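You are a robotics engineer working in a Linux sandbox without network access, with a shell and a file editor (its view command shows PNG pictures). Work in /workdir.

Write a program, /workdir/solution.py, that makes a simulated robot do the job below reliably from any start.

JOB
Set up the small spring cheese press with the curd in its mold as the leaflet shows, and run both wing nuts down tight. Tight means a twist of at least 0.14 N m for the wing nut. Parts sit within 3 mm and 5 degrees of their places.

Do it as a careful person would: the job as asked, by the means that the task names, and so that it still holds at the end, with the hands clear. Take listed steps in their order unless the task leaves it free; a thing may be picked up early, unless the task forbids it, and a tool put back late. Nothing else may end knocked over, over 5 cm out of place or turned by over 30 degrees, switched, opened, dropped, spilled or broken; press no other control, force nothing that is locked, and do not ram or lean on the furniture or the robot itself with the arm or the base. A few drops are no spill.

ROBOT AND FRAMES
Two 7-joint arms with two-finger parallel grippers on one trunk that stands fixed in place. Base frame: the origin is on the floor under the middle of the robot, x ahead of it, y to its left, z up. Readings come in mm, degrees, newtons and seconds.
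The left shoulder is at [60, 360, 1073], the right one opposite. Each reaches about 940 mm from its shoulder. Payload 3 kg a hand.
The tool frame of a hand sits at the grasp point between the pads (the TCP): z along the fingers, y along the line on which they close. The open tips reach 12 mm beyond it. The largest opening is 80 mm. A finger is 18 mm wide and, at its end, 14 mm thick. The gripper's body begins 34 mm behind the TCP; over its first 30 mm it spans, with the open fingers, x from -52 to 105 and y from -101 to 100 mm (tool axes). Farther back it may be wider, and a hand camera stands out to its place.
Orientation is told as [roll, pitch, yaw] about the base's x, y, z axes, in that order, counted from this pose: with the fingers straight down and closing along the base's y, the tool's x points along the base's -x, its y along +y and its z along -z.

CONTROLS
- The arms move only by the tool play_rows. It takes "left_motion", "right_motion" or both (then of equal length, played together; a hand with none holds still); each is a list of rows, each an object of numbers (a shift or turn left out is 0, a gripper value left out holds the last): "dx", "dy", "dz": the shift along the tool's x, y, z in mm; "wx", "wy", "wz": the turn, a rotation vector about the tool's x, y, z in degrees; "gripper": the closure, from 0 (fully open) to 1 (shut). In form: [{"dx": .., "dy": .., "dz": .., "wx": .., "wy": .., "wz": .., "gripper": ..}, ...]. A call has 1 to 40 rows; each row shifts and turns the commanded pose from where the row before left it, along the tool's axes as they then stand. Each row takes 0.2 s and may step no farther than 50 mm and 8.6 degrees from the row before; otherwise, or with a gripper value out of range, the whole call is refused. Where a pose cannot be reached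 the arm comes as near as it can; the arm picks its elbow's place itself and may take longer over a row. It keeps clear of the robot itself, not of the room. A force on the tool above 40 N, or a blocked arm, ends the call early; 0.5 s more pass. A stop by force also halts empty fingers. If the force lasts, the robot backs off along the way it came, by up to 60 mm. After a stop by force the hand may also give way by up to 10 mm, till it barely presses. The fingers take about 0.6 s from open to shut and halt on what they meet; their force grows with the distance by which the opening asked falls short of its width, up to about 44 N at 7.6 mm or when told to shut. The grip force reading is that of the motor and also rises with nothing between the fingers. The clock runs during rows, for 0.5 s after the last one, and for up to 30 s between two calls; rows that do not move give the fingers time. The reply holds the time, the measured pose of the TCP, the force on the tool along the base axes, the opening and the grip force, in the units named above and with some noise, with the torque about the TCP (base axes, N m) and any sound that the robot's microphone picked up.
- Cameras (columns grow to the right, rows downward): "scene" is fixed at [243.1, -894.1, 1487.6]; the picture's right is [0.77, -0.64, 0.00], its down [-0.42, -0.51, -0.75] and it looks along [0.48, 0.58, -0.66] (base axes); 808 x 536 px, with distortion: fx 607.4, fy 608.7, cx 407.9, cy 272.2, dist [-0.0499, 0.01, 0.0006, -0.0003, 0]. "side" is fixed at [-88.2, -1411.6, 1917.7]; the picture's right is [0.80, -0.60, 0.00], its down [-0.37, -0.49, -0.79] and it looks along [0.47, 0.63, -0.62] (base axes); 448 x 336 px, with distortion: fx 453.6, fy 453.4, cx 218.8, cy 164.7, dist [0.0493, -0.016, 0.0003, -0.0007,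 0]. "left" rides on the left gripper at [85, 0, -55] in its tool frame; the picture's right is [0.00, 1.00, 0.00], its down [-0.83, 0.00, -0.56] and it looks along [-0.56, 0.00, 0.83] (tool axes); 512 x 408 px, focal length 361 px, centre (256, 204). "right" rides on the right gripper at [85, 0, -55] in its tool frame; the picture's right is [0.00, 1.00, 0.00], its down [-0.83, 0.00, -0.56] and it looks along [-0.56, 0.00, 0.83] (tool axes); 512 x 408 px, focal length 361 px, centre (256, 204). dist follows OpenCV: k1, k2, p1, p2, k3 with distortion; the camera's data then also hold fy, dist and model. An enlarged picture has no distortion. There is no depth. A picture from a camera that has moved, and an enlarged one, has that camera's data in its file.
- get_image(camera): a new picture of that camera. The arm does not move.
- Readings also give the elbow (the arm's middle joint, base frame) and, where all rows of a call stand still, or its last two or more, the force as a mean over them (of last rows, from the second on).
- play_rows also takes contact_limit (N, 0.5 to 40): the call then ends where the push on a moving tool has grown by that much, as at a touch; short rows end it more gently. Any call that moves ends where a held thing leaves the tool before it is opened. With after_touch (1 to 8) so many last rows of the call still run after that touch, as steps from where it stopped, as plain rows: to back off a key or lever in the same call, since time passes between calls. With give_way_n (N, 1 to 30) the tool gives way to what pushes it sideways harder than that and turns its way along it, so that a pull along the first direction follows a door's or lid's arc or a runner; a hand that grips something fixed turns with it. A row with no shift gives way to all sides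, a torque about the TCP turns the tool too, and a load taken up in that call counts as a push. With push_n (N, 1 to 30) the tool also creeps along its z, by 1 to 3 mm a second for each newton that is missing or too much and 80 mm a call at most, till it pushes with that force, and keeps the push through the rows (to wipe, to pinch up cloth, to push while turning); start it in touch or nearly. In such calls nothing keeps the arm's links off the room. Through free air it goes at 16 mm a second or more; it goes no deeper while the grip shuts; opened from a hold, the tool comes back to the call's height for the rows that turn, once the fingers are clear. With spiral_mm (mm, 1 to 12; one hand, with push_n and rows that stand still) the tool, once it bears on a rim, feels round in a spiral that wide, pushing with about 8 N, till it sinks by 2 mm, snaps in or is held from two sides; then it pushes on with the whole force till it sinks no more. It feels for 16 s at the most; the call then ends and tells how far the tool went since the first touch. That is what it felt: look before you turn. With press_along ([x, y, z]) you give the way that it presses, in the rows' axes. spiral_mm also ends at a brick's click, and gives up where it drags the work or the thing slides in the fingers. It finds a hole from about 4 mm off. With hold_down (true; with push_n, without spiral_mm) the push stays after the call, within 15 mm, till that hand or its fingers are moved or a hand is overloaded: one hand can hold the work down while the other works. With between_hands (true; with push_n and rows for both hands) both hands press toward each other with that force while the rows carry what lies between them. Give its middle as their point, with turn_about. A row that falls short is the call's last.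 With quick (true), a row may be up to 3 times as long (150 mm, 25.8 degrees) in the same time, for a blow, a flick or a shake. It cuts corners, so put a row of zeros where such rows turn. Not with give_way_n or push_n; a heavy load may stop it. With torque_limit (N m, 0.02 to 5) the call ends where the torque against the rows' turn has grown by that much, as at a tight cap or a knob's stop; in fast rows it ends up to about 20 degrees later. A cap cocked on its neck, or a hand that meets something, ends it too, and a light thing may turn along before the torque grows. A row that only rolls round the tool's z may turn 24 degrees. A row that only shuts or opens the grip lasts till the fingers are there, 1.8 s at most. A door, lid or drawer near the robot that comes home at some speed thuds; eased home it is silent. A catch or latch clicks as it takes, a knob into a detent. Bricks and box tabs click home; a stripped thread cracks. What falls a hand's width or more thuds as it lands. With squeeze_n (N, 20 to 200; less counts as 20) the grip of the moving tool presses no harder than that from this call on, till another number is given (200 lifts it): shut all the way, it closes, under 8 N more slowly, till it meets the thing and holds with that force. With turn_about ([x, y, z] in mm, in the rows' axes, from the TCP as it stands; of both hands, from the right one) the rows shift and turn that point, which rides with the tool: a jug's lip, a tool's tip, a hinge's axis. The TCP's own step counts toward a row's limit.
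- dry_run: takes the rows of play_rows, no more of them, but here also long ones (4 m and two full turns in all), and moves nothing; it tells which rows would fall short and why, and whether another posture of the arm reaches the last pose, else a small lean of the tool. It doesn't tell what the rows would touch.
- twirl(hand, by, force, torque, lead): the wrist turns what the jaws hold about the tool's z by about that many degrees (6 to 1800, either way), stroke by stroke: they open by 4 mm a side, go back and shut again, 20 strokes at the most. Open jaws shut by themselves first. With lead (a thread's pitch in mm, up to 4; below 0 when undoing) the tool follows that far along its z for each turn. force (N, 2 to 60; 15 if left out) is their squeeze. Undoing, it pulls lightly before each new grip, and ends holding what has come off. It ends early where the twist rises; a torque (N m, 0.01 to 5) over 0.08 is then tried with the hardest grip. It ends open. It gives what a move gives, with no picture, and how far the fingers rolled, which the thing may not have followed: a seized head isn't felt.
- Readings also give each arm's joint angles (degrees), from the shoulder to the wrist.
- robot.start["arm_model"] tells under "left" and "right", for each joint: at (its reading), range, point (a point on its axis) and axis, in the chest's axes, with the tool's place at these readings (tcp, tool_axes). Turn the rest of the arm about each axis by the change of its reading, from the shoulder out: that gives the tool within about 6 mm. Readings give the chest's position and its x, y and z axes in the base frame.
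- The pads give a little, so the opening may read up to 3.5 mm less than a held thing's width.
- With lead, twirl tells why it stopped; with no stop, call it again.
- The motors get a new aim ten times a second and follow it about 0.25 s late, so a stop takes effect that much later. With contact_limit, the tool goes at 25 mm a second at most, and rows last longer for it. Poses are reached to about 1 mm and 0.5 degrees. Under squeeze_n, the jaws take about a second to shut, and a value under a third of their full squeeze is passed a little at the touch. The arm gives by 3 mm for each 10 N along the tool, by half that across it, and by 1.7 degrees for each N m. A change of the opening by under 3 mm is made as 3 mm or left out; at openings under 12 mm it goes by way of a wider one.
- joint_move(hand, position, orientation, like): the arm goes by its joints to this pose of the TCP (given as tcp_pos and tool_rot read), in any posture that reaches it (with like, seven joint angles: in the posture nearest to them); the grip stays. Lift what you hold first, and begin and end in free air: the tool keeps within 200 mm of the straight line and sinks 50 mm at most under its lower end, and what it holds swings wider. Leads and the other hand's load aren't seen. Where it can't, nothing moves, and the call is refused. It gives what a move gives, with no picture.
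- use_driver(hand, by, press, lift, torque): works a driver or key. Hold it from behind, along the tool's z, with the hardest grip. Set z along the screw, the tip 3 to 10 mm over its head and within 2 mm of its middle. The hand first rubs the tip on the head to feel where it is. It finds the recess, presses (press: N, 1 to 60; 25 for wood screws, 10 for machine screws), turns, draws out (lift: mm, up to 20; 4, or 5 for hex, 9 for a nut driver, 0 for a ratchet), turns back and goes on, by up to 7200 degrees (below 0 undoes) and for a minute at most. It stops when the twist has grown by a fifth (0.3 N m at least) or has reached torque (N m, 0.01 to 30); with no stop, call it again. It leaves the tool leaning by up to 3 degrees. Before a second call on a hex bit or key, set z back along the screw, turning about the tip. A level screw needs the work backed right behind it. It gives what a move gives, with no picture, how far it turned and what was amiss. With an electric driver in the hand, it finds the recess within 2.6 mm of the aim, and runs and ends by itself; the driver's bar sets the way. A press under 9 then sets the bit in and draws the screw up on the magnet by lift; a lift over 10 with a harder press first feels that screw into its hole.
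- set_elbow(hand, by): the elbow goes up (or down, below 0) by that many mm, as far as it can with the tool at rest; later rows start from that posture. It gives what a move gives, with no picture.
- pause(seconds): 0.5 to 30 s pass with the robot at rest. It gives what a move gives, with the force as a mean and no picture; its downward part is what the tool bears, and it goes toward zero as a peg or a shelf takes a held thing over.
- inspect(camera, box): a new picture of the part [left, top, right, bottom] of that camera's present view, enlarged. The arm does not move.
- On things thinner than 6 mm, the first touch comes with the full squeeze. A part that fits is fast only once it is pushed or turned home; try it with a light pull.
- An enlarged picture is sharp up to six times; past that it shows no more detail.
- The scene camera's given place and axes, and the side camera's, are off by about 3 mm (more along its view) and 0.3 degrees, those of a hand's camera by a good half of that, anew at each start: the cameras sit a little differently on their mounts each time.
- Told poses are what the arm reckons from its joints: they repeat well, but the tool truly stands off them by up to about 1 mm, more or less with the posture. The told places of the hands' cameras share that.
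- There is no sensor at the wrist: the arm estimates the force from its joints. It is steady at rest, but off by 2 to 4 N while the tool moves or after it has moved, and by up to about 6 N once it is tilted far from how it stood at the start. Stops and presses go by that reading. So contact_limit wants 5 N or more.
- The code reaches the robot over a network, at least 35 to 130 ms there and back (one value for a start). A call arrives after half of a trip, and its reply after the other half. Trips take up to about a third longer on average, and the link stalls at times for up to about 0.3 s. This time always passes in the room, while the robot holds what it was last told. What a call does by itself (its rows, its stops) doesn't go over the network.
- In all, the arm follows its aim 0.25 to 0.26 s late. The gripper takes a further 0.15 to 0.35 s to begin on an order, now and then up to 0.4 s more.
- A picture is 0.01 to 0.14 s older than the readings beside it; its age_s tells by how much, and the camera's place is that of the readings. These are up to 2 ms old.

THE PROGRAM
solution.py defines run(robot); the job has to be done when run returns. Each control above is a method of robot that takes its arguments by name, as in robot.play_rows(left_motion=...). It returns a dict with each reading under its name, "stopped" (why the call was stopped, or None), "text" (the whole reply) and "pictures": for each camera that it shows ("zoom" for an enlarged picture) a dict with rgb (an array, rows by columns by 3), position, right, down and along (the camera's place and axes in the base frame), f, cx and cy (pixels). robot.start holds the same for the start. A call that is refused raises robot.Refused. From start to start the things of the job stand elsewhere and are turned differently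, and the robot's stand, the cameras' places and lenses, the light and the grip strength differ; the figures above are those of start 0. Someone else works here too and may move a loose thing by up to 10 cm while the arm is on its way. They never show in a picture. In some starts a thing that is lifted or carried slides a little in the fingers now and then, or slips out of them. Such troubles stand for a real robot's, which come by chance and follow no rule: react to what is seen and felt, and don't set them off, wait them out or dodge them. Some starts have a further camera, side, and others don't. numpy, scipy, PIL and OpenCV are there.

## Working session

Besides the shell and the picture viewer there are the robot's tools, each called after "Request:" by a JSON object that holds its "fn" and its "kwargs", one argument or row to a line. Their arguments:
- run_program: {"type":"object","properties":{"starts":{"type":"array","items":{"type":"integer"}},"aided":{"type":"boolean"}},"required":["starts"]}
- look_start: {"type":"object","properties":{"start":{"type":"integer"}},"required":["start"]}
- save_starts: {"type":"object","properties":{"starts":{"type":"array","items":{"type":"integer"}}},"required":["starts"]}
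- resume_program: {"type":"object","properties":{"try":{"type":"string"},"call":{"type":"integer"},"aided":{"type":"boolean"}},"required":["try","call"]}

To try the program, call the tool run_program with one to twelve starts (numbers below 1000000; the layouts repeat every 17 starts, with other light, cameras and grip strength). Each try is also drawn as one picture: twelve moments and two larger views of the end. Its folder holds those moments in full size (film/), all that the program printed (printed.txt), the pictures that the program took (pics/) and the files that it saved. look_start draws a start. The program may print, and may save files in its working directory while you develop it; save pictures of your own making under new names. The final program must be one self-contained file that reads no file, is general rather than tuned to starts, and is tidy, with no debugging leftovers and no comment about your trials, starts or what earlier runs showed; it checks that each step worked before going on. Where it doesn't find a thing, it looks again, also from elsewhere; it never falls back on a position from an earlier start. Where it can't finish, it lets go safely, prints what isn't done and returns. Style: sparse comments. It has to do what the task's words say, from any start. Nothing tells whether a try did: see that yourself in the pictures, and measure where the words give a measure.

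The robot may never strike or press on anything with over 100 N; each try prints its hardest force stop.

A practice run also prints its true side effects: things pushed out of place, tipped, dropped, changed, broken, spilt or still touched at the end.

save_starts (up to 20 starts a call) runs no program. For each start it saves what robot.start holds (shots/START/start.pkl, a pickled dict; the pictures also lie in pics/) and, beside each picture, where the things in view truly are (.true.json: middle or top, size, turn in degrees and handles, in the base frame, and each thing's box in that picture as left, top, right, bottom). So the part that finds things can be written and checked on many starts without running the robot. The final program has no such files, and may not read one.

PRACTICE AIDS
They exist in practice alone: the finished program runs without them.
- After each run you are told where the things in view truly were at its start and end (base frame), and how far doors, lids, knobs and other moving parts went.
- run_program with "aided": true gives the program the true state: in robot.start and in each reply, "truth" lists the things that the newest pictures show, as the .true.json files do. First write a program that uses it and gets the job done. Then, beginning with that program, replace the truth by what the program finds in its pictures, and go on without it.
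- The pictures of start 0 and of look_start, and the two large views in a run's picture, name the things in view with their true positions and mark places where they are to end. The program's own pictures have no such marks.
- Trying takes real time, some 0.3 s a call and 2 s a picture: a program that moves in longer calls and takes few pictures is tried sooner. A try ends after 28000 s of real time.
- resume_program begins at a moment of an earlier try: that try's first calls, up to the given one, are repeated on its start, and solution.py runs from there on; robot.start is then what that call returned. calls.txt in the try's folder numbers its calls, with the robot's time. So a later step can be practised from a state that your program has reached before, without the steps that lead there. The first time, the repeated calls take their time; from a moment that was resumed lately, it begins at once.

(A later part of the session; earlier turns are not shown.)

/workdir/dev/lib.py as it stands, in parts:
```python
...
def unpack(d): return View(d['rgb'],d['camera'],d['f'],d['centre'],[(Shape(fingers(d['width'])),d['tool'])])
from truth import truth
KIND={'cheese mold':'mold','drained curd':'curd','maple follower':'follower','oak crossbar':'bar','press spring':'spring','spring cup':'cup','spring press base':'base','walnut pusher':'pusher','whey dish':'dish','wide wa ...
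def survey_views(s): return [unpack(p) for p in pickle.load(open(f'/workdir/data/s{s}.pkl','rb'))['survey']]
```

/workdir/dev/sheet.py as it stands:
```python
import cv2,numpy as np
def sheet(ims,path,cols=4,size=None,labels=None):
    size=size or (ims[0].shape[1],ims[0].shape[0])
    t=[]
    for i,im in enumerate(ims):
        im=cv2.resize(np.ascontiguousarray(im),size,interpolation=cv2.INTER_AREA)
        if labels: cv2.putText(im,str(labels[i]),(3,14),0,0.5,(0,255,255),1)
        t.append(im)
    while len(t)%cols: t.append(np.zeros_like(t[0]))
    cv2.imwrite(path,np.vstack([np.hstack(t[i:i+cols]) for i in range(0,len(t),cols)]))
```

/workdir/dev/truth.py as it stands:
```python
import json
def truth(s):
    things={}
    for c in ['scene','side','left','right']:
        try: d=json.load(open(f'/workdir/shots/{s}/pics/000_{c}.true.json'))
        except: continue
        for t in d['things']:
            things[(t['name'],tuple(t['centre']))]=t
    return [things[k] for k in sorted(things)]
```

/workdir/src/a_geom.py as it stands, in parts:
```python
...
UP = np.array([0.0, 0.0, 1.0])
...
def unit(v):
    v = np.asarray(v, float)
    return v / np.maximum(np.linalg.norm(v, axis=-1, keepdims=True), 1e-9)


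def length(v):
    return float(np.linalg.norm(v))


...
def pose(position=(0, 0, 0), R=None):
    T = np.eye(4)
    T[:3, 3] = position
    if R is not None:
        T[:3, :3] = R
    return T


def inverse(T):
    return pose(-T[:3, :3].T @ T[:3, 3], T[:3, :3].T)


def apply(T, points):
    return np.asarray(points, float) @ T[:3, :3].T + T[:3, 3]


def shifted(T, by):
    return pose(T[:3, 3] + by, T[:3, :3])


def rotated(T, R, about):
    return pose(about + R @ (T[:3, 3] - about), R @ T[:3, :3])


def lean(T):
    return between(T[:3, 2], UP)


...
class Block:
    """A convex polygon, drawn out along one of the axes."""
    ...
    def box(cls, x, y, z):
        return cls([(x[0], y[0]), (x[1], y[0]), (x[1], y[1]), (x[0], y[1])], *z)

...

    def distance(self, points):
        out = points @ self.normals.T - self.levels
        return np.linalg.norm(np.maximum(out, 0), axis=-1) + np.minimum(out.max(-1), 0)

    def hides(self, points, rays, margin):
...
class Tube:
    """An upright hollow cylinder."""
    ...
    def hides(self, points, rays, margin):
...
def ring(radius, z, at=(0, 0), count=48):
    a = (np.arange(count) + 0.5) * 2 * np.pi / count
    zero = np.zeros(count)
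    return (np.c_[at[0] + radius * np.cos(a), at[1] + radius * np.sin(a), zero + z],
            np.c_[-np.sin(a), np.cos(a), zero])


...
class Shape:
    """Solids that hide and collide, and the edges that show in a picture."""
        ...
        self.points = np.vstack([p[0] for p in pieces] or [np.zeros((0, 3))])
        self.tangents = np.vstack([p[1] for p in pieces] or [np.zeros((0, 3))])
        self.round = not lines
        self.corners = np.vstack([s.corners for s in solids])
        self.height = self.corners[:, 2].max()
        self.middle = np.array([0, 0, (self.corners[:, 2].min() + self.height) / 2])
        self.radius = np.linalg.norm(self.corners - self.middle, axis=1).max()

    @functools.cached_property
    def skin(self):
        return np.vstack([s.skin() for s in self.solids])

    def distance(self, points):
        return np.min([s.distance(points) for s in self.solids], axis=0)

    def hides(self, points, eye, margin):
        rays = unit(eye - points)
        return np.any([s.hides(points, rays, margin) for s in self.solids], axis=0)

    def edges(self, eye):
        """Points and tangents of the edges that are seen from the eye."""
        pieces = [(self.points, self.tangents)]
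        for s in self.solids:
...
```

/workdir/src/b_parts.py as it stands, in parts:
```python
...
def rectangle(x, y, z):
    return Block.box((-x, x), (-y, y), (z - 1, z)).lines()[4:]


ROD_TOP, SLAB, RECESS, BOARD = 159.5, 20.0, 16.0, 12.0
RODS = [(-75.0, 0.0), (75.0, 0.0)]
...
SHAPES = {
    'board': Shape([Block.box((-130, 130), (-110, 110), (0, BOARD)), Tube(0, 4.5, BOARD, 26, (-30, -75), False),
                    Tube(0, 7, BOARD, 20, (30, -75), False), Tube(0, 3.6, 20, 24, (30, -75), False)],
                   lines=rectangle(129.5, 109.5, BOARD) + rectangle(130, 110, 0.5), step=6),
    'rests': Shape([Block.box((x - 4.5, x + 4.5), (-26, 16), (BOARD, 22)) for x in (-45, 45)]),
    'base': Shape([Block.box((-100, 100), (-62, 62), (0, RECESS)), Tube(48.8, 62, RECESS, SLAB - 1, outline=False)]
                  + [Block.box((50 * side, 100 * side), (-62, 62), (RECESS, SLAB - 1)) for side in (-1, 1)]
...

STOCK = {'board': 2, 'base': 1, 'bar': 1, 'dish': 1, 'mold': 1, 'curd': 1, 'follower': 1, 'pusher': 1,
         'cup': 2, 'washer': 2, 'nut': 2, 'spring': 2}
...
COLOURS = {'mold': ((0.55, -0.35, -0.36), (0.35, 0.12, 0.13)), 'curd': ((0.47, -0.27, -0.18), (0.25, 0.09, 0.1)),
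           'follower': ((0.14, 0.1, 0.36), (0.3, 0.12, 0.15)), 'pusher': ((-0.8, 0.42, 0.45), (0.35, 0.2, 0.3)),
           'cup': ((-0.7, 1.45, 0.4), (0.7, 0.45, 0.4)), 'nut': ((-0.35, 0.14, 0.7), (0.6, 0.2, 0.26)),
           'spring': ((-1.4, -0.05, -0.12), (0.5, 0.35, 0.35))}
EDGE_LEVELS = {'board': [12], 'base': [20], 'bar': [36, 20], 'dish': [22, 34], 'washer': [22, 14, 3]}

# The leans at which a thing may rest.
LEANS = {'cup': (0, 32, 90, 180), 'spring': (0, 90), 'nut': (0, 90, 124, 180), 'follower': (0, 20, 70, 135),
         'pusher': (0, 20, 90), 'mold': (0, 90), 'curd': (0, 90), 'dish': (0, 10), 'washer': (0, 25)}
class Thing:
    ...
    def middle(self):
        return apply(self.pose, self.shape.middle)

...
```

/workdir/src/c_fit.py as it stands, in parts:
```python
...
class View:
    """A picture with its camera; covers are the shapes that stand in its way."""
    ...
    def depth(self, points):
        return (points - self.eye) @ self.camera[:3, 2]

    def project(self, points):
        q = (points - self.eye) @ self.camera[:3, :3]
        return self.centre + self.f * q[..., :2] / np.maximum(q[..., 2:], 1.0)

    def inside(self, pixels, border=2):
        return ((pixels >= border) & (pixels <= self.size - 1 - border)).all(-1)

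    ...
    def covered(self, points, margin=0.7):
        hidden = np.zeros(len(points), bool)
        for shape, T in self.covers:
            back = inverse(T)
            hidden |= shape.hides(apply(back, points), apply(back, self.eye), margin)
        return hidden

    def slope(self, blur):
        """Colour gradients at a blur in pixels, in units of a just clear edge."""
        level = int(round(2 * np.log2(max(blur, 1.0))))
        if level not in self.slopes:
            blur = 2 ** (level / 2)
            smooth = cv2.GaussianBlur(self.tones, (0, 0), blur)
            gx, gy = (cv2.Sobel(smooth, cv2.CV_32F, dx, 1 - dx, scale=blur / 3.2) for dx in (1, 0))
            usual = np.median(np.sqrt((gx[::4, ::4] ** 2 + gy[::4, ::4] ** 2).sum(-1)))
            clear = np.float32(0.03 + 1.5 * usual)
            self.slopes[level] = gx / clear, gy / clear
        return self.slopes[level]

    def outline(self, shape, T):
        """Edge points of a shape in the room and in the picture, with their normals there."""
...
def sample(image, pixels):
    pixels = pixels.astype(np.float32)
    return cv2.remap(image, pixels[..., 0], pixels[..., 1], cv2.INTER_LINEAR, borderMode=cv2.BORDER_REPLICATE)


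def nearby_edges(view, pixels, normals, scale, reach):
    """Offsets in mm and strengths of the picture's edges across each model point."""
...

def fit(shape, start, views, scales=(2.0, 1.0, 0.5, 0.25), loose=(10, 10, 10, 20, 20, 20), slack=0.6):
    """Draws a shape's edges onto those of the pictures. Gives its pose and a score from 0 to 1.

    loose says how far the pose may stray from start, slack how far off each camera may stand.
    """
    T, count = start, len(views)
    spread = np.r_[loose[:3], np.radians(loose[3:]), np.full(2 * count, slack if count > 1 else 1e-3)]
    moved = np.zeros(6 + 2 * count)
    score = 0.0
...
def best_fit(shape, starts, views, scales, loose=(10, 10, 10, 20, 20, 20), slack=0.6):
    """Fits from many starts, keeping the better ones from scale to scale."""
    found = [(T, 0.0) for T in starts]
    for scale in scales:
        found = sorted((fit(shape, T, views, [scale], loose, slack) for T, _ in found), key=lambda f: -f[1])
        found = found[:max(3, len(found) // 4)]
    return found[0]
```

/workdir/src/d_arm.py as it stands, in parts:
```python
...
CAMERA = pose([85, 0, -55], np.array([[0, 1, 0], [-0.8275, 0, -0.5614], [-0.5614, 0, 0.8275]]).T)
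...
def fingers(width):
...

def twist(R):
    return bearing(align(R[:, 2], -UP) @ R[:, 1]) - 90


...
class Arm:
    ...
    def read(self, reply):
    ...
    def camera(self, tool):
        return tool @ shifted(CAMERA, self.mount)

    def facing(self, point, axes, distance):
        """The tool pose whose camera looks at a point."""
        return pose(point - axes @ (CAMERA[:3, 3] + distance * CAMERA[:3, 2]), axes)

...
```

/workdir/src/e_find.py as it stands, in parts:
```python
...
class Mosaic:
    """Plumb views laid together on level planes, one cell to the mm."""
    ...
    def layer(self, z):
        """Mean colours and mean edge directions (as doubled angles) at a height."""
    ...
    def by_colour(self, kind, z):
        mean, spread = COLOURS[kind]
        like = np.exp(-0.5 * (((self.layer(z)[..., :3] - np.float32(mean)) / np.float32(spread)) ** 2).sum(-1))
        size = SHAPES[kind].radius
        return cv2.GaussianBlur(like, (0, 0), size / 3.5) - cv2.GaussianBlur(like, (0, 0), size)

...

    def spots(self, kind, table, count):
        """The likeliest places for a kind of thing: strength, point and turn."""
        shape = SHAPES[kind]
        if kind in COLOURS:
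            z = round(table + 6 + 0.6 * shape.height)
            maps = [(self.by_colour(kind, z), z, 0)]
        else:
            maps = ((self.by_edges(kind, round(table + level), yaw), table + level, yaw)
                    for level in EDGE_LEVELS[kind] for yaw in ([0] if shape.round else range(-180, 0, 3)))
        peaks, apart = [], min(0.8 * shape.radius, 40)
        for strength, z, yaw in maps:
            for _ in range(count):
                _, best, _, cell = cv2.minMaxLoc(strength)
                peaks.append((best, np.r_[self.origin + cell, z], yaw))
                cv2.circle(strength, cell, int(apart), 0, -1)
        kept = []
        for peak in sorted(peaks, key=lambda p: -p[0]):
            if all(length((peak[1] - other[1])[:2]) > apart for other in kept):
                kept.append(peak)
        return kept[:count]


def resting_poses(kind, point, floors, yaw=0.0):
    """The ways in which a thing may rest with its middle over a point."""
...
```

View /workdir/dev/v.png

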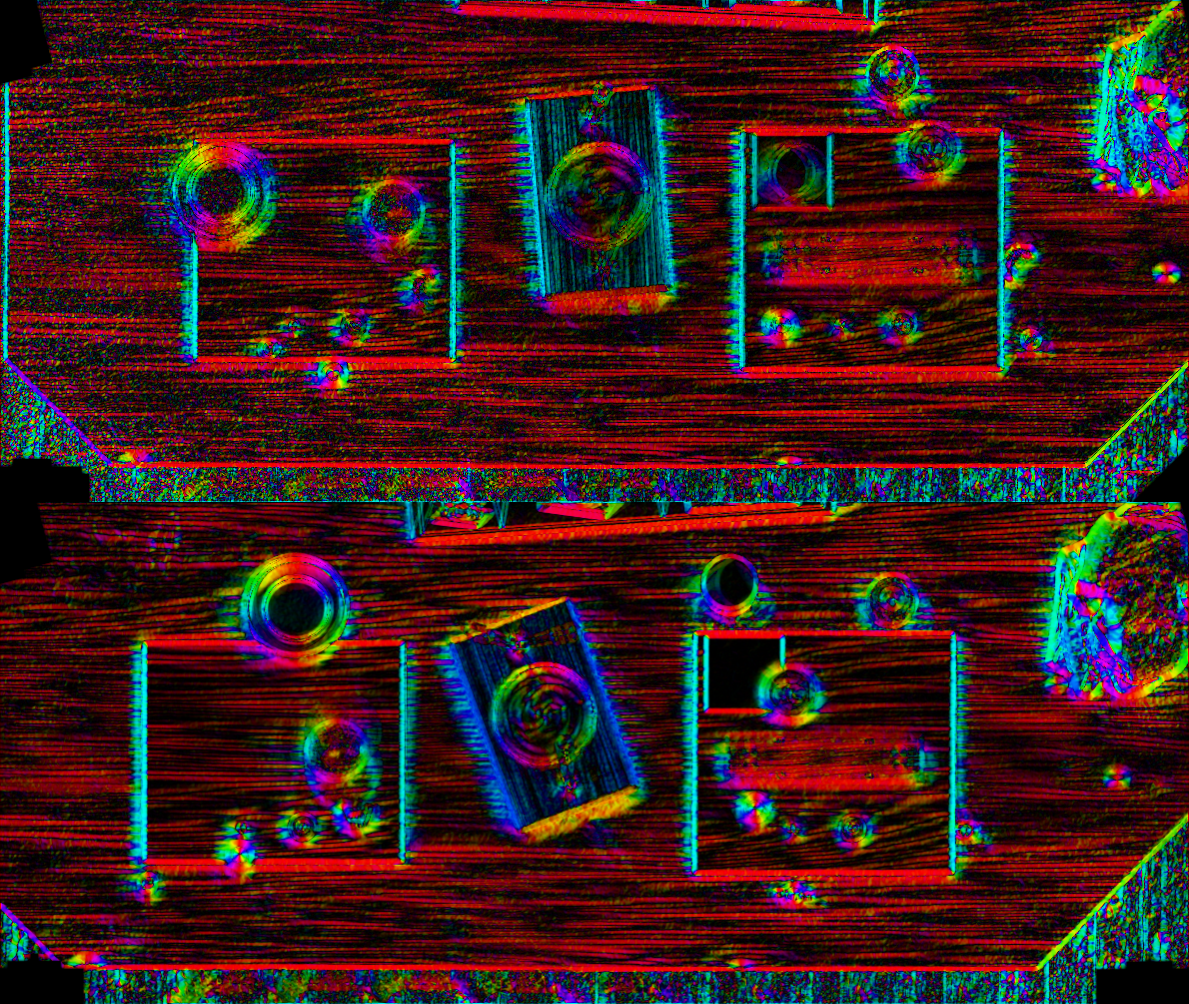

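```bash
cd /workdir; python3 - <<'E'
s=open('src/b_parts.py').read()
a=s.index("    'board': Shape("); b=s.index("    'base': Shape(")
s=s[:a]+'''    'mold board': board(110, []),
    'curd board': board(120, [Block.box((x - 4.5, x + 4.5), (-26, 16), (BOARD, 22)) for x in (-45, 45)]),
'''+s[b:]
s=s.replace('''ROD_TOP, SLAB, RECESS, BOARD =''','''def board(depth, rests):
    pegs = [Tube(0, radius, BOARD, top, (x, -75), False) for radius, top, x in ((4.5, 26, -30), (7, 20, 30), (3.6, 24, 30))]
    return Shape([Block.box((-130, 130), (-depth, depth), (0, BOARD))] + pegs + rests,
                 lines=rectangle(129.5, depth - 0.5, BOARD) + rectangle(130, depth, 0.5), step=6)


ROD_TOP, SLAB, RECESS, BOARD =''')
s=s.replace("STOCK = {'board': 2, 'base': 1,","STOCK = {'mold board': 1, 'curd board': 1, 'base': 1,")
s=s.replace("EDGE_LEVELS = {'board': [12],","EDGE_LEVELS = {'mold board': [12], 'curd board': [12],")
open('src/b_parts.py','w').write(s)
s=open('src/e_find.py').read()
s=s.replace("size / 3.5) - cv2.GaussianBlur(like, (0, 0), size)","size / 2) - cv2.GaussianBlur(like, (0, 0), size * 1.2)").replace("+ 0.03\n","+ 0.08\n")
s+='''

def colour_match(kind, T, views):
    """How much of the visible surface has the colour of this kind."""
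    if kind not in COLOURS:
        return 1.0
    shape, (mean, spread) = SHAPES[kind], COLOURS[kind]
    shares = []
    for view in views:
        points = apply(T, shape.core)
        pixels = view.project(points)
        pixels = pixels[view.inside(pixels) & ~view.covered(points)]
        if len(pixels) > 5:
            tones = sample(view.tones, pixels[None])[0]
            shares.append(np.mean((((tones - mean) / spread) ** 2).sum(-1) < 8))
    return float(np.mean(shares)) if shares else 0.0


class Scene:
    """What is known to stand on the table."""

    def __init__(self):
        self.things, self.table = [], 0.0

    def all(self, kind):
        return [t for t in self.things if t.kind == kind]

    def floors(self, point, spread, skip=()):
        """The heights of what lies under and round a point."""
        column = np.r_[point[:2], self.table] + np.vstack([np.zeros((1, 3)), ring(spread, 0, count=8)[0]])
        heights = np.full(len(column), self.table)
        for thing in self.things:
            if thing not in skip and thing.kind in PLATFORMS:
                top = thing.pose[2, 3] + PLATFORMS[thing.kind]
                heights[thing.distance(column + (top - 5 - self.table) * UP) < 0] = top
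        return heights

    def identify(self, kind, point, yaw, views, skip=()):
        """The best pose for a thing at a point, and how well the pictures bear it out."""
        shape = SHAPES[kind]
        if kind in EDGE_LEVELS:
            floors = [point[2] - EDGE_HEIGHTS[kind]]
        else:
            floors = np.unique(self.floors(point, 0.6 * shape.radius, skip))
        pixel = min(v.depth(point) / v.f for v in views)
        scales = [s for s in (3.0, 2.0, 1.2, 0.7, 0.4, 0.25) if s > 0.6 * pixel]
        T, score = best_fit(shape, list(resting_poses(kind, point, floors, yaw)), views, scales, loose=(8, 8, 6, 12, 12, 12))
        return T, score * colour_match(kind, T, views) ** 0.5

    def candidates(self, kind, mosaic, count):
        found = []
        for strength, point, yaw in mosaic.spots(kind, self.table, count + 10):
            column = point + np.arange(-30, 31, 3)[:, None] * UP
            if len(found) < count and not any(t.claims(kind, point) for t in self.things):
                views = sorted((v for v in mosaic.views if v.sees(point)), key=lambda v: length((v.eye - point)[:2]))
                if len(views) > 1:
                    found.append(self.identify(kind, point, yaw, views[:3 if SHAPES[kind].radius < 60 else 5]) + (strength,))
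        return sorted(found, key=lambda f: -f[1])
'''
open('src/e_find.py','w').write(s)
s=open('src/c_fit.py').read()
s=s.replace('''    def slope(self''','''    def sees(self, point):
        return bool(self.inside(self.project(point), 12)) and not self.covered(point[None], 4.0)[0]

    def slope(self''')
open('src/c_fit.py','w').write(s)
s=open('src/a_geom.py').read()
s=s.replace('''    def distance(self, points):
        return np.min(''','''    @functools.cached_property
    def core(self):
        points = self.middle + np.random.default_rng(0).uniform(-1, 1, (8000, 3)) * self.radius
        return points[self.distance(points) < -0.5][:150]

    def distance(self, points):
        return np.min(''')
open('src/a_geom.py','w').write(s)
s=open('src/b_parts.py').read()
s=s.replace('''
# The leans''','''EDGE_HEIGHTS = {'mold board': 12, 'curd board': 12, 'base': 20, 'bar': 14, 'dish': 22, 'washer': 2.5}
PLATFORMS = {'mold board': BOARD, 'curd board': BOARD, 'base': SLAB}

# The leans''')
s+='''
    def claims(self, kind, point):
        """Whether a thing of that kind, seen at that point, could only be this one."""
        if (kind in PLATFORMS) != (self.kind in PLATFORMS):
            return False
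        flat = apply(inverse(self.pose), np.r_[point[:2], self.middle[2]])
        if self.shape.round:
            return length(flat - self.shape.middle) < np.abs(self.shape.corners[:, 0]).max() + 2
        return bool((np.abs(flat[:2]) < np.abs(self.shape.corners[:, :2]).max(0) + 2).all())
'''
open('src/b_parts.py','w').write(s)
E
sed -i "s/'cheese mold board':'board','curd board':'board'/'cheese mold board':'mold board','curd board':'curd board'/" dev/lib.py
cat > dev/t4.py <<'E'
import sys,time; sys.path.insert(0,'/workdir/dev')
from lib import *
np.set_printoptions(precision=2,suppress=True)
for s in map(int,sys.argv[1:]):
    t0=time.time()
    vs=survey_views(s); m=Mosaic(vs); sc=Scene(); sc.table=745
    tr=truth(s); line=[]
    for k,n in STOCK.items():
        c=sc.candidates(k,m,n+2)
        tt=[t for t in tr if KIND.get(t['name'])==k]
        out=[]
        for i,(T,score,st) in enumerate(c):
            mid=apply(T,SHAPES[k].middle)
            t=min(tt,key=lambda t:length(mid-t['centre'])) if tt else None
            d=length(mid-t['centre']) if t else 0
            if i<n:
                sc.things.append(Thing(k,T))
                bad=t and (d>4 or abs(lean(T)-t['tilt'])>10)
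                out.append('%.2f'%score+('!!(d%.0f T%.0f/%.0f)'%(d,lean(T),t['tilt']) if bad else ''))
            elif i==n: out.append('/%.2f'%score)
        line.append(k[:4]+' '+' '.join(out))
    print(s,'%.0fs'%(time.time()-t0),' '.join(line),flush=True)
E
cat > dev/par.sh <<'E'
export OMP_NUM_THREADS=1 OPENBLAS_NUM_THREADS=1
(python3 $1 0 1 2 3 4 5 6 7 8 > /tmp/a.txt 2>&1 & python3 $1 9 10 11 12 13 14 15 16 > /tmp/b.txt 2>&1; wait); cat /tmp/a.txt /tmp/b.txt
E
sh dev/par.sh dev/t4.py
```

```text
0 12s mold 0.68 /0.59 curd 0.72 /0.45 base 0.53!!(d5 T0/0) /0.27 bar 0.59 /0.44 dish 0.50 /0.17 mold 0.38!!(d503 T103/0) /0.24 curd 0.53 /0.18 foll 0.61 /0.15 push 0.64 /0.61 cup 0.59 0.54!!(d2 T168/0) /0.23 wash 0.58 0.55 /0.34 nut 0.36 0.26!!(d416 T76/80) /0.25 spri 0.50!!(d3 T95/0) 0.46 /0.16
1 11s mold 0.71!!(d4 T0/0) /0.61 curd 0.78 /0.32 base 0.50 /0.26 bar 0.57 /0.34 dish 0.49 /0.21 mold 0.42!!(d439 T82/0) /0.35 curd 0.22!!(d481 T105/0) /0.07 foll 0.55 /0.16 push 0.54 /0.54 cup 0.59!!(d4 T172/0) 0.53!!(d5 T163/0) /0.30 wash 0.64 0.55!!(d4 T5/0) /0.34 nut 0.40 0.38!!(d5 T92/90) /0.28 spri 0.37!!(d152 T94/0) 0.37 /0.32
2 11s mold 0.74 /0.60 curd 0.75 /0.47 base 0.50 /0.23 bar 0.54 /0.30 dish 0.52 /0.20 mold 0.44!!(d429 T95/0) /0.26 curd 0.13!!(d38 T95/0) /0.09 foll 0.53 /0.17 push 0.62 /0.57 cup 0.59 0.58 /0.08 wash 0.65 0.54 /0.31 nut 0.40 0.20!!(d230 T93/90) /0.18 spri 0.46!!(d3 T96/0) 0.37 /0.21
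3 11s mold 0.72 /0.57 curd 0.74 /0.31 base 0.53 /0.22 bar 0.59 /0.45 dish 0.53 /0.17 mold 0.33!!(d415 T98/0) /0.22 curd 0.32!!(d321 T94/0) /0.21 foll 0.54 /0.15 push 0.62!!(d456 T110/0) /0.58 cup 0.51 0.48!!(d7 T173/0) /0.17 wash 0.60 0.46 /0.32 nut 0.41!!(d501 T66/90) 0.41 /0.41 spri 0.43 0.27!!(d249 T103/0) /0.18
4 11s mold 0.68 /0.52 curd 0.70 /0.53 base 0.52 /0.19 bar 0.52 /0.37 dish 0.48 /0.22 mold 0.41!!(d436 T85/0) /0.37 curd 0.31!!(d180 T88/0) /0.28 foll 0.49 /0.14 push 0.60 /0.56 cup 0.57 0.53 /0.15 wash 0.57 0.56 /0.24 nut 0.40 0.25!!(d412 T113/97) /0.22 spri 0.34!!(d136 T101/90) 0.30!!(d188 T111/90) /0.28
5 11s mold 0.72 /0.50 curd 0.73 /0.33 base 0.53!!(d6 T1/0) /0.22 bar 0.62!!(d6 T1/0) /0.42 dish 0.50 /0.23 mold 0.32!!(d412 T98/0) /0.11 curd 0.18!!(d38 T92/0) /0.13 foll 0.52!!(d6 T1/0) /0.17 push 0.65!!(d7 T1/0) /0.57 cup 0.64!!(d5 T1/0) 0.44!!(d8 T173/31) /0.19 wash 0.60!!(d6 T4/0) 0.52 /0.36 nut 0.46!!(d6 T88/90) 0.43 /0.20 spri 0.47 0.45!!(d4 T1/0) /0.35
6 11s mold 0.69 /0.57 curd 0.72 /0.36 base 0.51!!(d6 T0/0) /0.17 bar 0.57!!(d5 T2/0) /0.30 dish 0.52 /0.20 mold 0.37!!(d448 T86/0) /0.21 curd 0.30!!(d412 T88/0) /0.27 foll 0.59!!(d6 T1/0) /0.16 push 0.57!!(d692 T109/0) /0.57 cup 0.65!!(d5 T1/0) 0.55!!(d4 T167/0) /0.32 wash 0.66 0.55!!(d5 T2/0) /0.26 nut 0.32!!(d4 T90/90) 0.29 spri 0.40!!(d396 T98/0) 0.39!!(d18 T86/0) /0.33
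7 10s mold 0.65 /0.59 curd 0.75 /0.41 base 0.52 /0.25 bar 0.61 /0.43 dish 0.51 /0.18 mold 0.33!!(d339 T88/0) /0.21 curd 0.25!!(d493 T88/0) /0.22 foll 0.60 /0.14 push 0.62!!(d6 T1/0) /0.18 cup 0.57!!(d1 T178/0) 0.45!!(d4 T172/0) /0.14 wash 0.62!!(d5 T7/0) 0.59 /0.28 nut 0.40 0.35 spri 0.43 0.36!!(d4 T1/0) /0.35
8 10s mold 0.68 /0.59 curd 0.73 /0.39 base 0.51 /0.13 bar 0.60 /0.46 dish 0.57 /0.20 mold 0.39!!(d433 T85/0) /0.38 curd 0.21!!(d34 T111/0) /0.18 foll 0.57 /0.14 push 0.61 /0.17 cup 0.58!!(d2 T177/0) 0.56!!(d3 T169/0) /0.11 wash 0.66 0.65 /0.36 nut 0.42 0.40 /0.30 spri 0.46 0.36 /0.31
9 12s mold 0.74 /0.56 curd 0.65 /0.44 base 0.49 /0.19 bar 0.43 /0.39 dish 0.59 /0.19 mold 0.30!!(d430 T98/0) /0.14 curd 0.13!!(d36 T92/0) /0.08 foll 0.50 /0.14 push 0.60!!(d466 T110/0) /0.52 cup 0.55 0.55!!(d7 T169/0) /0.16 wash 0.65 0.50 /0.26 nut 0.39!!(d17 T85/90) 0.38 /0.32 spri 0.56!!(d293 T110/0) 0.33!!(d285 T99/0) /0.28
10 11s mold 0.74 /0.57 curd 0.70 /0.44 base 0.50 /0.21 bar 0.58!!(d4 T0/0) /0.31 dish 0.48 /0.22 mold 0.34!!(d406 T81/0) /0.32 curd 0.19!!(d177 T96/0) /0.16 foll 0.62!!(d4 T16/17) /0.13 push 0.64!!(d6 T0/0) /0.57 cup 0.60 0.55!!(d6 T1/0) /0.12 wash 0.68!!(d5 T6/0) 0.54 /0.34 nut 0.38 0.29!!(d335 T115/90) /0.29 spri 0.42!!(d7 T94/0) 0.38!!(d401 T98/0) /0.35
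11 11s mold 0.74 /0.60 curd 0.75 /0.37 base 0.52!!(d4 T0/0) /0.21 bar 0.56!!(d4 T2/0) /0.31 dish 0.46 /0.21 mold 0.40!!(d209 T101/0) /0.38 curd 0.51 /0.12 foll 0.50!!(d6 T0/0) /0.14 push 0.51 /0.50 cup 0.49!!(d5 T4/0) 0.44 /0.16 wash 0.67 0.61 /0.28 nut 0.34 0.32!!(d5 T128/124) /0.30 spri 0.35!!(d7 T2/0) 0.18!!(d309 T56/0) /0.17
12 11s mold 0.75 /0.50 curd 0.72 /0.47 base 0.47!!(d4 T0/0) /0.18 bar 0.56 /0.45 dish 0.56 /0.18 mold 0.17!!(d253 T80/0) /0.14 curd 0.47 /0.15 foll 0.55 /0.13 push 0.58!!(d599 T110/0) /0.58 cup 0.61 0.39!!(d4 T2/0) /0.19 wash 0.68 0.66 /0.29 nut 0.47 0.36!!(d12 T17/77) /0.26 spri 0.43 0.16!!(d234 T102/0) /0.14
13 11s mold 0.72 /0.56 curd 0.73 /0.49 base 0.47!!(d6 T0/0) /0.18 bar 0.58 /0.42 dish 0.41 /0.18 mold 0.34!!(d435 T85/0) /0.24 curd 0.28!!(d33 T87/0) /0.22 foll 0.51!!(d4 T1/0) /0.15 push 0.60 /0.54 cup 0.53!!(d3 T170/0) 0.46!!(d16 T94/0) /0.43 wash 0.60 0.60 /0.59 nut 0.39 0.35 /0.21 spri 0.37!!(d4 T2/0) 0.36!!(d256 T99/0) /0.34
14 10s mold 0.73 /0.61 curd 0.84 /0.47 base 0.52 /0.26 bar 0.61 /0.34 dish 0.43 /0.18 mold 0.51!!(d410 T85/0) /0.23 curd 0.72 foll 0.55 /0.16 push 0.57!!(d716 T110/0) /0.55 cup 0.57!!(d8 T173/0) 0.54!!(d3 T174/0) /0.15 wash 0.59 0.56!!(d2 T10/0) /0.29 nut 0.29!!(d387 T154/0) 0.22!!(d398 T61/90) /0.22 spri 0.41!!(d8 T78/0) 0.31!!(d356 T113/0) /0.15
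15 11s mold 0.68 /0.51 curd 0.59 /0.51 base 0.52 /0.18 bar 0.58 /0.36 dish 0.43 /0.24 mold 0.43!!(d435 T85/0) /0.42 curd 0.36!!(d323 T96/0) /0.15 foll 0.63 /0.15 push 0.68 /0.56 cup 0.66 0.55!!(d4 T167/0) /0.18 wash 0.59 0.57 /0.34 nut 0.40!!(d4 T89/90) 0.25!!(d368 T66/90) /0.24 spri 0.30 0.25!!(d8 T93/90) /0.22
16 11s mold 0.78 /0.40 curd 0.57 /0.43 base 0.47 /0.14 bar 0.53 /0.34 dish 0.46!!(d4 T2/0) /0.18 mold 0.31!!(d407 T94/0) /0.27 curd 0.12!!(d37 T98/0) /0.07 foll 0.50 /0.20 push 0.60 /0.56 cup 0.57 0.36!!(d8 T158/35) /0.22 wash 0.59 0.54 /0.25 nut 0.36!!(d376 T114/124) 0.34 /0.31 spri 0.33!!(d3 T96/0) 0.30!!(d201 T113/0) /0.27
```

```bash
cd /workdir; python3 - <<'E'
s=open('src/c_fit.py').read()
a=s.index('def fit(')
s=s[:a]+'''class Fit:
    """Draws a shape's edges onto those of the pictures; score runs from 0 to 1.

    loose says how far the pose may stray from start, slack how far off each camera may stand.
    """

    def __init__(self, shape, start, views, loose, slack=0.4):
        self.shape, self.pose, self.views = shape, start, views
        self.spread = np.r_[loose[:3], np.radians(loose[3:]), np.full(2 * len(views), slack if len(views) > 1 else 1e-3)]
        self.moved = np.zeros(len(self.spread))
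        self.score = self.gain = 0.0

    def refine(self, *scales):
        for sigma in scales:
            self.step(sigma)
        return self

    def step(self, sigma):
        middle = apply(self.pose, self.shape.middle)
        terms = []
        for i, view in enumerate(self.views):
            points, pixels, normals = view.outline(self.shape, self.pose)
            if len(points) < 8:
                continue
            scale = view.f / view.depth(points)
            way = np.c_[normals, -((pixels - view.centre) * normals).sum(1) / view.f] @ view.camera[:3, :3].T
            own = slice(6 + 2 * i, 8 + 2 * i)
            J = np.zeros((len(points), len(self.moved)))
            J[:, :3], J[:, 3:6], J[:, own] = way, np.cross(points - middle, way), normals
            terms.append((J, *nearby_edges(view, pixels + self.moved[own] * scale[:, None], normals, scale, 3.5 * sigma)))
        if not terms:
            self.score = self.gain = 0.0
            return
        J, offsets, strengths = (np.vstack(t) for t in zip(*terms))
        every = np.arange(len(J))
        step = np.zeros(len(self.moved))

        def votes(width):
            return strengths * np.exp(-0.5 * ((offsets - (J @ step)[:, None]) / width) ** 2)

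        for width in np.array([1.3, 1.1, 1.0, 0.9, 0.8, 0.7]) * sigma:
            vote = votes(width)
            best = vote.argmax(1)
            weight = vote[every, best] / (1.5 * sigma) ** 2
            step = np.linalg.solve((J.T * weight) @ J + np.diag(self.spread ** -2),
                                   J.T @ (weight * offsets[every, best]) - self.moved / self.spread ** 2)
        self.moved += step
        self.pose = shifted(rotated(self.pose, Rotation.from_rotvec(step[3:6]).as_matrix(), middle), step[:3])
        self.score = float(votes(sigma).max(1).mean())
        self.gain = (self.score - 0.2) * len(J) ** 0.5 - 0.1 * ((self.moved / self.spread) ** 2).sum()


def best_fit(fits, scales, merit=lambda fit: fit.gain):
    """Refines many fits, keeping the better ones from scale to scale."""
    for sigma in scales:
        fits = sorted((fit.refine(sigma) for fit in fits), key=merit, reverse=True)[:max(4, len(fits) // 3)]
    return fits[0]
'''
open('src/c_fit.py','w').write(s)

s=open('src/d_arm.py').read()
s=s.replace('''def twist(R):''','''def finger_marks(width):
    """The edges of the pads that the hand's own camera sees."""
    seam, back, front, rear = 9.5, 14.2, 9.0, -6.3
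    lines = [((seam, rear + 1), (seam, front - 1.5)), ((back, rear + 1), (back, front - 1.5)),
             ((2, front), (back - 1, front)), ((1, rear), (seam, rear)), ((back, rear), (back + 1.6, rear))]
    return Shape([Block.box((-9, 9), (-1, 1), (-1, 1))], step=0.7,
                 lines=[[(9, side * (width / 2 + y), z) for y, z in line] for side in (-1, 1) for line in lines])


def twist(R):''')
s=s.replace('''    def facing(self''','''    def calibrate(self, views):
        """Finds how the camera sits on its mount from where it sees the fingers."""
        views = [View(v.rgb, CAMERA, v.f, v.centre) for v in views]
        marks = finger_marks(self.width)
        starts = [pose(CAMERA[:3, :3] @ p) for p in itertools.product((-3, 0, 3), (-3, 0, 3), (-4, 0, 4))]
        found = best_fit([Fit(marks, T, views, (4, 4, 4, 0.01, 0.01, 0.01), 0.01) for T in starts], (1.0, 0.6, 0.4, 0.25, 0.2))
        self.mount = -found.pose[:3, 3]
        return found.score

    def facing(self''')
open('src/d_arm.py','w').write(s)
E
cat > dev/t3.py <<'E'
import sys; sys.path.insert(0,'/workdir/dev')
from lib import *
np.set_printoptions(precision=2,suppress=True)
for s in map(int,sys.argv[1:]):
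    d=pickle.load(open(f'data/s{s}.pkl','rb')); d['mount']={}; out=[]
    for k,side in enumerate(('left','right')):
        a=Arm.__new__(Arm); a.width=80.1
        a.calibrate([unpack(p) for p in d['fingers'][2*k:2*k+2]]); z=a.mount
        sv=[unpack(p) for p in d['survey'] if p['side']==side]
        sc=a.calibrate(sv[::3]); d['mount'][side]=a.mount
        out+=[a.mount,'%.2f'%sc,a.mount-z]
    print(s,*out)
    pickle.dump(d,open(f'data/s{s}.pkl','wb'))
E
sh dev/par.sh dev/t3.py
python3 - <<'E'
s=open('/workdir/dev/lib.py').read()
s=s[:s.index('def survey_views')]+'''def unpack2(p,mount):
    tool=p['camera']@inverse(CAMERA)
    return View(p['rgb'],shifted(p['camera'],tool[:3,:3]@mount),p['f'],p['centre'],[(Shape(fingers(p['width'])),tool)])
def survey_views(s):
    d=pickle.load(open(f'/workdir/data/s{s}.pkl','rb'))
    return [unpack2(p,d['mount'][p['side']]) for p in d['survey']]
'''
open('/workdir/dev/lib.py','w').write(s)
E
```

```text
0 [ 0.39 -1.17  1.09] 0.70 [0.   0.   0.01] [-0.11  0.54  0.94] 0.56 [ 0.02  0.03 -0.04]
1 [ 1.61  0.67 -4.03] 0.61 [-0.04 -0.06  0.08] [ 2.46 -0.17 -0.44] 0.62 [ 0.02 -0.02 -0.04]
2 [ 1.03  0.32 -1.22] 0.69 [ 0.01 -0.02  0.03] [-1.31 -1.3   1.2 ] 0.67 [-0.02 -0.02  0.01]
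3 [ 1.46 -0.12 -0.32] 0.63 [-0.02 -0.06  0.01] [ 0.9   0.45 -1.77] 0.53 [ 0.44 -0.01 -0.35]
4 [-0.25 -2.34 -1.34] 0.61 [-0.05 -0.09  0.09] [ 0.14 -0.61 -1.66] 0.60 [-0.02  0.06 -0.01]
5 [0.24 0.4  0.34] 0.67 [-0.03 -0.02  0.03] [-2.3  -1.66  3.1 ] 0.73 [-0.01 -0.   -0.09]
6 [ 2.05  2.02 -2.47] 0.70 [-0.07 -0.05  0.09] [ 0.86 -0.92  1.93] 0.60 [ 0.04  0.05 -0.05]
7 [-0.9  -0.21  0.39] 0.66 [ 0.1   0.05 -0.07] [ 0.59  0.28 -3.88] 0.61 [-0.16 -0.02  0.05]
8 [-0.54  0.16 -2.04] 0.71 [-0.    0.   -0.02] [-1.77  0.62 -0.65] 0.73 [-0.02  0.01  0.03]
9 [ 1.22 -1.1  -1.4 ] 0.78 [-0.03 -0.    0.01] [ 4.16 -1.17 -2.44] 0.55 [-0.33  0.01  0.25]
10 [-0.75  0.87  0.34] 0.67 [0.04 0.03 0.03] [ 2.23 -0.1  -4.98] 0.67 [-0.04  0.02  0.07]
11 [-0.43  0.12 -0.27] 0.60 [ 0.09  0.06 -0.11] [-0.05  0.91  1.96] 0.63 [-0.09  0.08  0.08]
12 [1.07 1.27 1.61] 0.74 [-0.01 -0.01  0.03] [1.14 1.16 0.63] 0.49 [ 0.42 -0.01 -0.26]
13 [-0.88  0.54 -0.27] 0.52 [ 0.38 -0.04 -0.2 ] [-2.02 -0.77  0.78] 0.58 [ 0.12  0.17 -0.09]
14 [ 0.98 -0.26 -1.3 ] 0.53 [ 0.38  0.06 -0.24] [-0.26 -0.11 -0.38] 0.54 [ 0.27 -0.05 -0.22]
15 [ 0.38 -0.28  0.18] 0.48 [ 0.44 -0.02 -0.27] [-0.79  2.22  0.71] 0.76 [-0.02  0.01  0.01]
16 [-0.26  1.59 -2.38] 0.60 [ 0.06  0.01 -0.08] [-1.15  0.28 -0.08] 0.60 [-0.2   0.14  0.14]
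```

```bash
cd /workdir; python3 - <<'E'
s=open('src/e_find.py').read()
a=s.index('def colour_match')
s=s[:a]+'''def likeness(kind, tones):
    mean, spread = COLOURS[kind]
    return np.exp(-0.5 * (((tones - np.float32(mean)) / np.float32(spread)) ** 2).sum(-1))


def colour_overlap(kind, T, views):
    """How well the patch of a kind's colour matches the outline of the thing."""
    if kind not in COLOURS:
        return 1.0
    shape, back = SHAPES[kind], inverse(T)
    middle = apply(T, shape.middle)
    grid = np.stack(np.meshgrid(*2 * [np.linspace(-1.25, 1.25, 28)]), -1).reshape(-1, 2) * shape.radius
    both, either = 0.0, 1e-6
    for view in views:
        points = middle + grid @ view.camera[:3, :2].T
        pixels = view.project(points)
        keep = view.inside(pixels) & ~view.covered(points)
        if keep.any():
            beyond = points[keep] + 2 * shape.radius * unit(points[keep] - view.eye)
            inside = shape.hides(apply(back, beyond), apply(back, view.eye), 0.0)
            coloured = np.minimum(likeness(kind, sample(view.tones, pixels[keep][None])[0]) / 0.15, 1)
            both, either = both + np.minimum(inside, coloured).sum(), either + np.maximum(inside, coloured).sum()
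    return both / either


class Scene:
    """What is known to stand on the table."""

    def __init__(self):
        self.things, self.table = [], 0.0

    def all(self, kind):
        return [t for t in self.things if t.kind == kind]

    def floors(self, point, spread):
        """The heights of what lies under and round a point."""
        column = np.r_[point[:2], self.table] + np.vstack([np.zeros((1, 3)), ring(spread, 0, count=8)[0]])
        heights = np.full(len(column), self.table)
        for thing in self.things:
            if thing.kind in PLATFORMS:
                top = thing.pose[2, 3] + PLATFORMS[thing.kind]
                heights[thing.distance(column + (top - 5 - self.table) * UP) < 0] = top
        return heights

    def identify(self, kind, starts, views):
        """The best pose of a thing from several guesses, and how well the pictures bear it out."""
        shape = SHAPES[kind]
        pixel = min(v.depth(starts[0][:3, 3]) / v.f for v in views)
        scales = [s for s in (3.0, 2.0, 1.2, 0.7, 0.4, 0.25) if s > 0.6 * pixel]
        fits = [Fit(shape, T, views, (8, 8, 3, 8, 8, 12)) for T in starts]
        best = best_fit(fits, scales, lambda f: max(f.gain, 0.01) * colour_overlap(kind, f.pose, views) * (1 + 0.15 * (lean(f.pose) < 45)))
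        return best.pose, best.score, colour_overlap(kind, best.pose, views)

    def candidates(self, kind, mosaic, count):
        found = []
        shape = SHAPES[kind]
        for strength, point, yaw in mosaic.spots(kind, self.table, count + 10):
            views = sorted((v for v in mosaic.views if v.sees(point)), key=lambda v: length((v.eye - point)[:2]))
            if len(found) < count and len(views) > 1 and not any(t.claims(kind, point) for t in self.things):
                if kind in EDGE_LEVELS:
                    floors = [point[2] - EDGE_HEIGHTS[kind]]
                else:
                    floors = np.unique(self.floors(point, 0.6 * shape.radius))
                starts = list(resting_poses(kind, point, floors, yaw))
                found.append(self.identify(kind, starts, views[:3 if shape.radius < 60 else 5]) + (strength,))
        return sorted(found, key=lambda f: -f[1] * f[2])
'''
s=s.replace('''        mean, spread = COLOURS[kind]
        like = np.exp(-0.5 * (((self.layer(z)[..., :3] - np.float32(mean)) / np.float32(spread)) ** 2).sum(-1))
''','''        like = np.minimum(likeness(kind, self.layer(z)[..., :3]) / 0.3, 1)
''')
s=s.replace('''    def spots(self''','''    def on_wood(self, table):
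        """1 where there is mostly wood round about, 0 on the leaflet and the cloth."""
        tones = self.layer(round(table + BOARD))[..., :3]
        wood = (np.abs(tones) < [0.7, 0.16, 0.2]).all(-1) & tones.any(-1)
        return np.clip((cv2.blur(wood.astype(np.float32), (151, 151)) - 0.3) / 0.2, 0, 1)

    def spots(self''')
s=s.replace('''        for strength, z, yaw in maps:
''','''        wood = self.on_wood(table)
        for strength, z, yaw in maps:
            strength = strength * wood
''')
open('src/e_find.py','w').write(s)
s=open('src/a_geom.py').read()
a=s.index('    @functools.cached_property\n    def core'); b=s.index('    def distance(self, points):\n        return np.min(')
open('src/a_geom.py','w').write(s[:a]+s[b:])
s=open('dev/t4.py').read()
s=s.replace("(T,score,st)","(T,score,ov,st)").replace("'%.2f'%score","'%.0f*%.0f'%(score*100,ov*100)").replace("'/%.2f'%score","'/%.0f*%.0f'%(score*100,ov*100)").replace('d>4','d>5')
open('dev/t4.py','w').write(s)
E
sh dev/par.sh dev/t4.py | sed 's/\*100//g'
```

```text
0 14s mold 68 /59 curd 72 /31 base 54 /21 bar 59 /44 dish 52 /17 mold 36*57!!(d462 T85/0) /11*57 curd 25*43!!(d333 T88/0) /19*46 foll 62*54 /13*47 push 62*87 /62*50 cup 60*82 48*80 /23*34 wash 58 56 /29 nut 40*51 43*42 /34*32 spri 47*62 50*45!!(d4 T95/0) /54*34
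1 14s mold 70 /60 curd 79 /32 base 53 /21 bar 57 /39 dish 48 /21 mold 34*62!!(d441 T90/0) /24*41 curd 23*43!!(d482 T75/0) /8*40 foll 55*47 /14*38 push 56*59 /59*51 cup 52*85 55*76 /40*17 wash 67 54 /34 nut 44*34 38*37 /39*28 spri 39*40!!(d9 T94/0) 42*34 /27*45
2 15s mold 73 /59 curd 74 /23 base 54 /22 bar 53 /31 dish 52 /20 mold 46*62!!(d428 T95/0) /22*53 curd 27*46!!(d361 T94/0) /21*34 foll 53*43 /12*43 push 62*52 /61*50 cup 58*83 59*80 /23*43 wash 65 53 /29 nut 44*25 26*33!!(d273 T90/90) /22*31 spri 53*41!!(d5 T95/0) 21*47!!(d354 T79/0) /24*31
3 14s mold 72 /57 curd 73 /27 base 54 /22 bar 59 /44 dish 53 /17 mold 41*63!!(d306 T107/0) /39*57 curd 54*52 /33*45 foll 53*64 /14*46 push 59*57 /62*50 cup 51*73 42*83 /25*45 wash 60 46 /26 nut 44*44 41*41 /20*31 spri 45*63 36*43 /21*43
4 14s mold 65 /55 curd 70 /51 base 56 /20 bar 52 /36 dish 47 /23 mold 44*61!!(d435 T96/0) /39*53 curd 31*49!!(d181 T91/0) /27*47 foll 49*39 /9*36 push 70*65!!(d889 T114/0) /13*53 cup 58*82 52*75 /23*45 wash 57 56 /28 nut 42*35 29*34!!(d435 T72/90) /26*30 spri 38*56 32*39!!(d5 T97/90) /22*49
5 13s mold 72 /59 curd 73 /33 base 56 /22 bar 62 /42 dish 49 /23 mold 50*65!!(d402 T86/0) /13*56 curd 17*43!!(d279 T99/0) foll 53*57 /11*39 push 67*63 /62*51 cup 65*84 54*77 /29*48 wash 59 51 /35 nut 43*66 49*45 /35*30 spri 47*43 46*42 /24*51
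6 14s mold 72 /56 curd 73 /36 base 54 /20 bar 57 /33 dish 50 /17 mold 46*64!!(d437 T86/0) /22*64 curd 29*43!!(d450 T90/0) /32*31 foll 60*55 /10*44 push 56*83 /65*58 cup 65*82 49*86 /6*29 wash 66 56 /30 nut 36*41 38*30!!(d213 T70/90) /29*36 spri 55*45!!(d8 T86/0) 37*51 /56*31
7 13s mold 64 /61 curd 76 /57 base 54 /25 bar 60 /44 dish 49 /16 mold 51*57!!(d459 T82/0) /29*62 curd 22*52!!(d453 T81/0) /10*36 foll 60*47 /14*45 push 59*54!!(d466 T110/0) /30*45 cup 57*84 50*82 /21*18 wash 61 59 /28 nut 35*43 18*29!!(d261 T96/89) spri 45*58 38*55 /21*45
8 13s mold 69 /61 curd 73 /41 base 57 /22 bar 62 /46 dish 53 /21 mold 46*61!!(d426 T85/0) /34*58 curd 21*35!!(d223 T86/0) /8*35 foll 61*49 /16*42 push 64*75 /60*47 cup 63*83 55*88 /17*37 wash 66 65 /35 nut 44*39 40*35 /25*31 spri 48*58 39*39 /24*30
9 14s mold 71 /58 curd 71 /45 base 54 /20 bar 53 /40 dish 58 /19 mold 29*72!!(d420 T96/0) /14*42 curd 7*35!!(d40 T6/0) /9*23 foll 50*60 /34*27 push 63*51!!(d530 T110/0) /32*47 cup 57*76 49*78 /34*34 wash 65 52 /27 nut 41*52 40*30!!(d18 T85/90) spri 56*32!!(d202 T109/0) 32*41 /21*51
10 13s mold 74 /57 curd 69 /43 base 50 /19 bar 58 /43 dish 48 /23 mold 36*63!!(d405 T81/0) /39*53 curd 12*42!!(d183 T7/0) /10*44 foll 62*46 /12*45 push 63*65 /61*51 cup 60*80 55*84 /14*38 wash 67 53 /34 nut 41*40 26*33!!(d339 T114/90) spri 43*40 36*36 /14*47
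11 15s mold 74 /57 curd 76 /45 base 53 /24 bar 56 /41 dish 46 /22 mold 42*61!!(d405 T86/0) /23*62 curd 31*51!!(d418 T79/0) /41*38 foll 49*49 /11*44 push 63*62 /29*46 cup 53*83 44*79 /14*38 wash 67 61 /26 nut 34*41 35*36 /33*30 spri 52*33!!(d256 T110/0) 37*44 /38*40
12 14s mold 75 /46 curd 72 /47 base 46 /18 bar 57 /45 dish 53 /18 mold 45*63!!(d448 T85/0) /27*53 curd 32*46!!(d487 T91/0) /23*51 foll 56*64 /10*37 push 61*54!!(d532 T110/0) /14*58 cup 66*88 37*79 /25*29 wash 68 67 /29 nut 49*44 29*47 spri 35*54 46*35 /31*24
13 14s mold 71 /62 curd 73 /42 base 52 /20 bar 58 /43 dish 41 /19 mold 49*61!!(d424 T86/0) /27*63 curd 28*22!!(d430 T80/0) /10*31 foll 52*61 /9*40 push 59*50!!(d644 T110/0) /55*52 cup 48*79 41*77!!(d2 T13/0) /59*28 wash 61 60 /30 nut 40*40 37*41 spri 56*33!!(d389 T110/0) 35*44 /39*31
14 14s mold 73 /61 curd 83 /47 base 54 /26 bar 62 /43 dish 43 /18 mold 33*56!!(d410 T86/0) /13*57 curd 73*79 /31*53 foll 56*72 /11*47 push 58*56 /21*44 cup 48*87 50*83 /21*42 wash 58 56 /26 nut 40*64 19*43!!(d394 T8/90) /37*21 spri 55*34!!(d188 T110/0) 42*44!!(d8 T78/0) /40*39
15 14s mold 68 /58 curd 72 /50 base 55 /20 bar 62 /44 dish 41 /23 mold 47*67!!(d273 T96/0) /35*62 curd 59*53 /36*54 foll 61*53 /10*47 push 68*81 /35*51 cup 67*86 43*85 /23*45 wash 61 59 /23 nut 42*36 49*29 /23*41 spri 56*35!!(d124 T109/90) 30*53 /15*36
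16 13s mold 79 /49 curd 66 /44 base 56 /13 bar 55 /34 dish 46 /17 mold 38*62!!(d406 T81/0) /42*51 curd 32*44!!(d383 T102/0) /31*40 foll 52*45 /10*47 push 61*68 /59*47 cup 60*86 48*76 /26*33 wash 58 52 /22 nut 39*40 33*36!!(d378 T114/124) /36*31 spri 40*39 36*32 /22*41
```

```bash
cd /workdir; python3 - <<'E'
import sys,time; sys.path.insert(0,'/workdir/dev')
from lib import *
np.set_printoptions(precision=2,suppress=True)
ims=[]
o=lambda a:np.rot90(a[::-1],1)
for s in (9,):
    vs=survey_views(s); m=Mosaic(vs)
    g=lambda a:cv2.cvtColor(np.clip(a*255,0,255).astype(np.uint8),cv2.COLOR_GRAY2BGR)
    ims.append(o(np.clip(m.layer(757)[...,:3]*[80,200,200]+128,0,255).astype(np.uint8)))
    ims.append(o(g(m.on_wood(745))))
    for k in('mold','curd','pusher','nut','spring','follower'):
        z=round(745+6+0.6*SHAPES[k].height)
        ims.append(o(np.dstack([g(m.by_colour(k,z)*2)[...,0]]*2+[g(likeness(k,m.layer(z)[...,:3]))[...,0]])))
        print(k,[(round(a,2),b[:2].round().tolist()) for a,b,c in m.spots(k,745,5)])
sheet(ims,'dev/v.png',2,(900,380))
E
```

```text
mold [(0.48, [838.0, -393.0]), (0.43, [1012.0, -286.0]), (0.37, [1012.0, -155.0]), (0.35, [1012.0, -448.0])]
curd [(0.49, [841.0, -384.0])]
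pusher [(0.46, [907.0, -539.0]), (0.36, [891.0, 408.0]), (0.34, [868.0, 408.0]), (0.34, [526.0, -295.0])]
nut [(0.43, [895.0, -421.0]), (0.42, [751.0, -389.0]), (0.39, [748.0, -44.0]), (0.39, [629.0, -555.0])]
spring [(0.42, [724.0, 198.0]), (0.38, [650.0, -628.0]), (0.33, [753.0, 18.0]), (0.32, [830.0, -698.0]), (0.29, [925.0, -539.0])]
follower [(0.45, [900.0, -432.0]), (0.38, [755.0, -528.0]), (0.34, [756.0, -481.0])]
```

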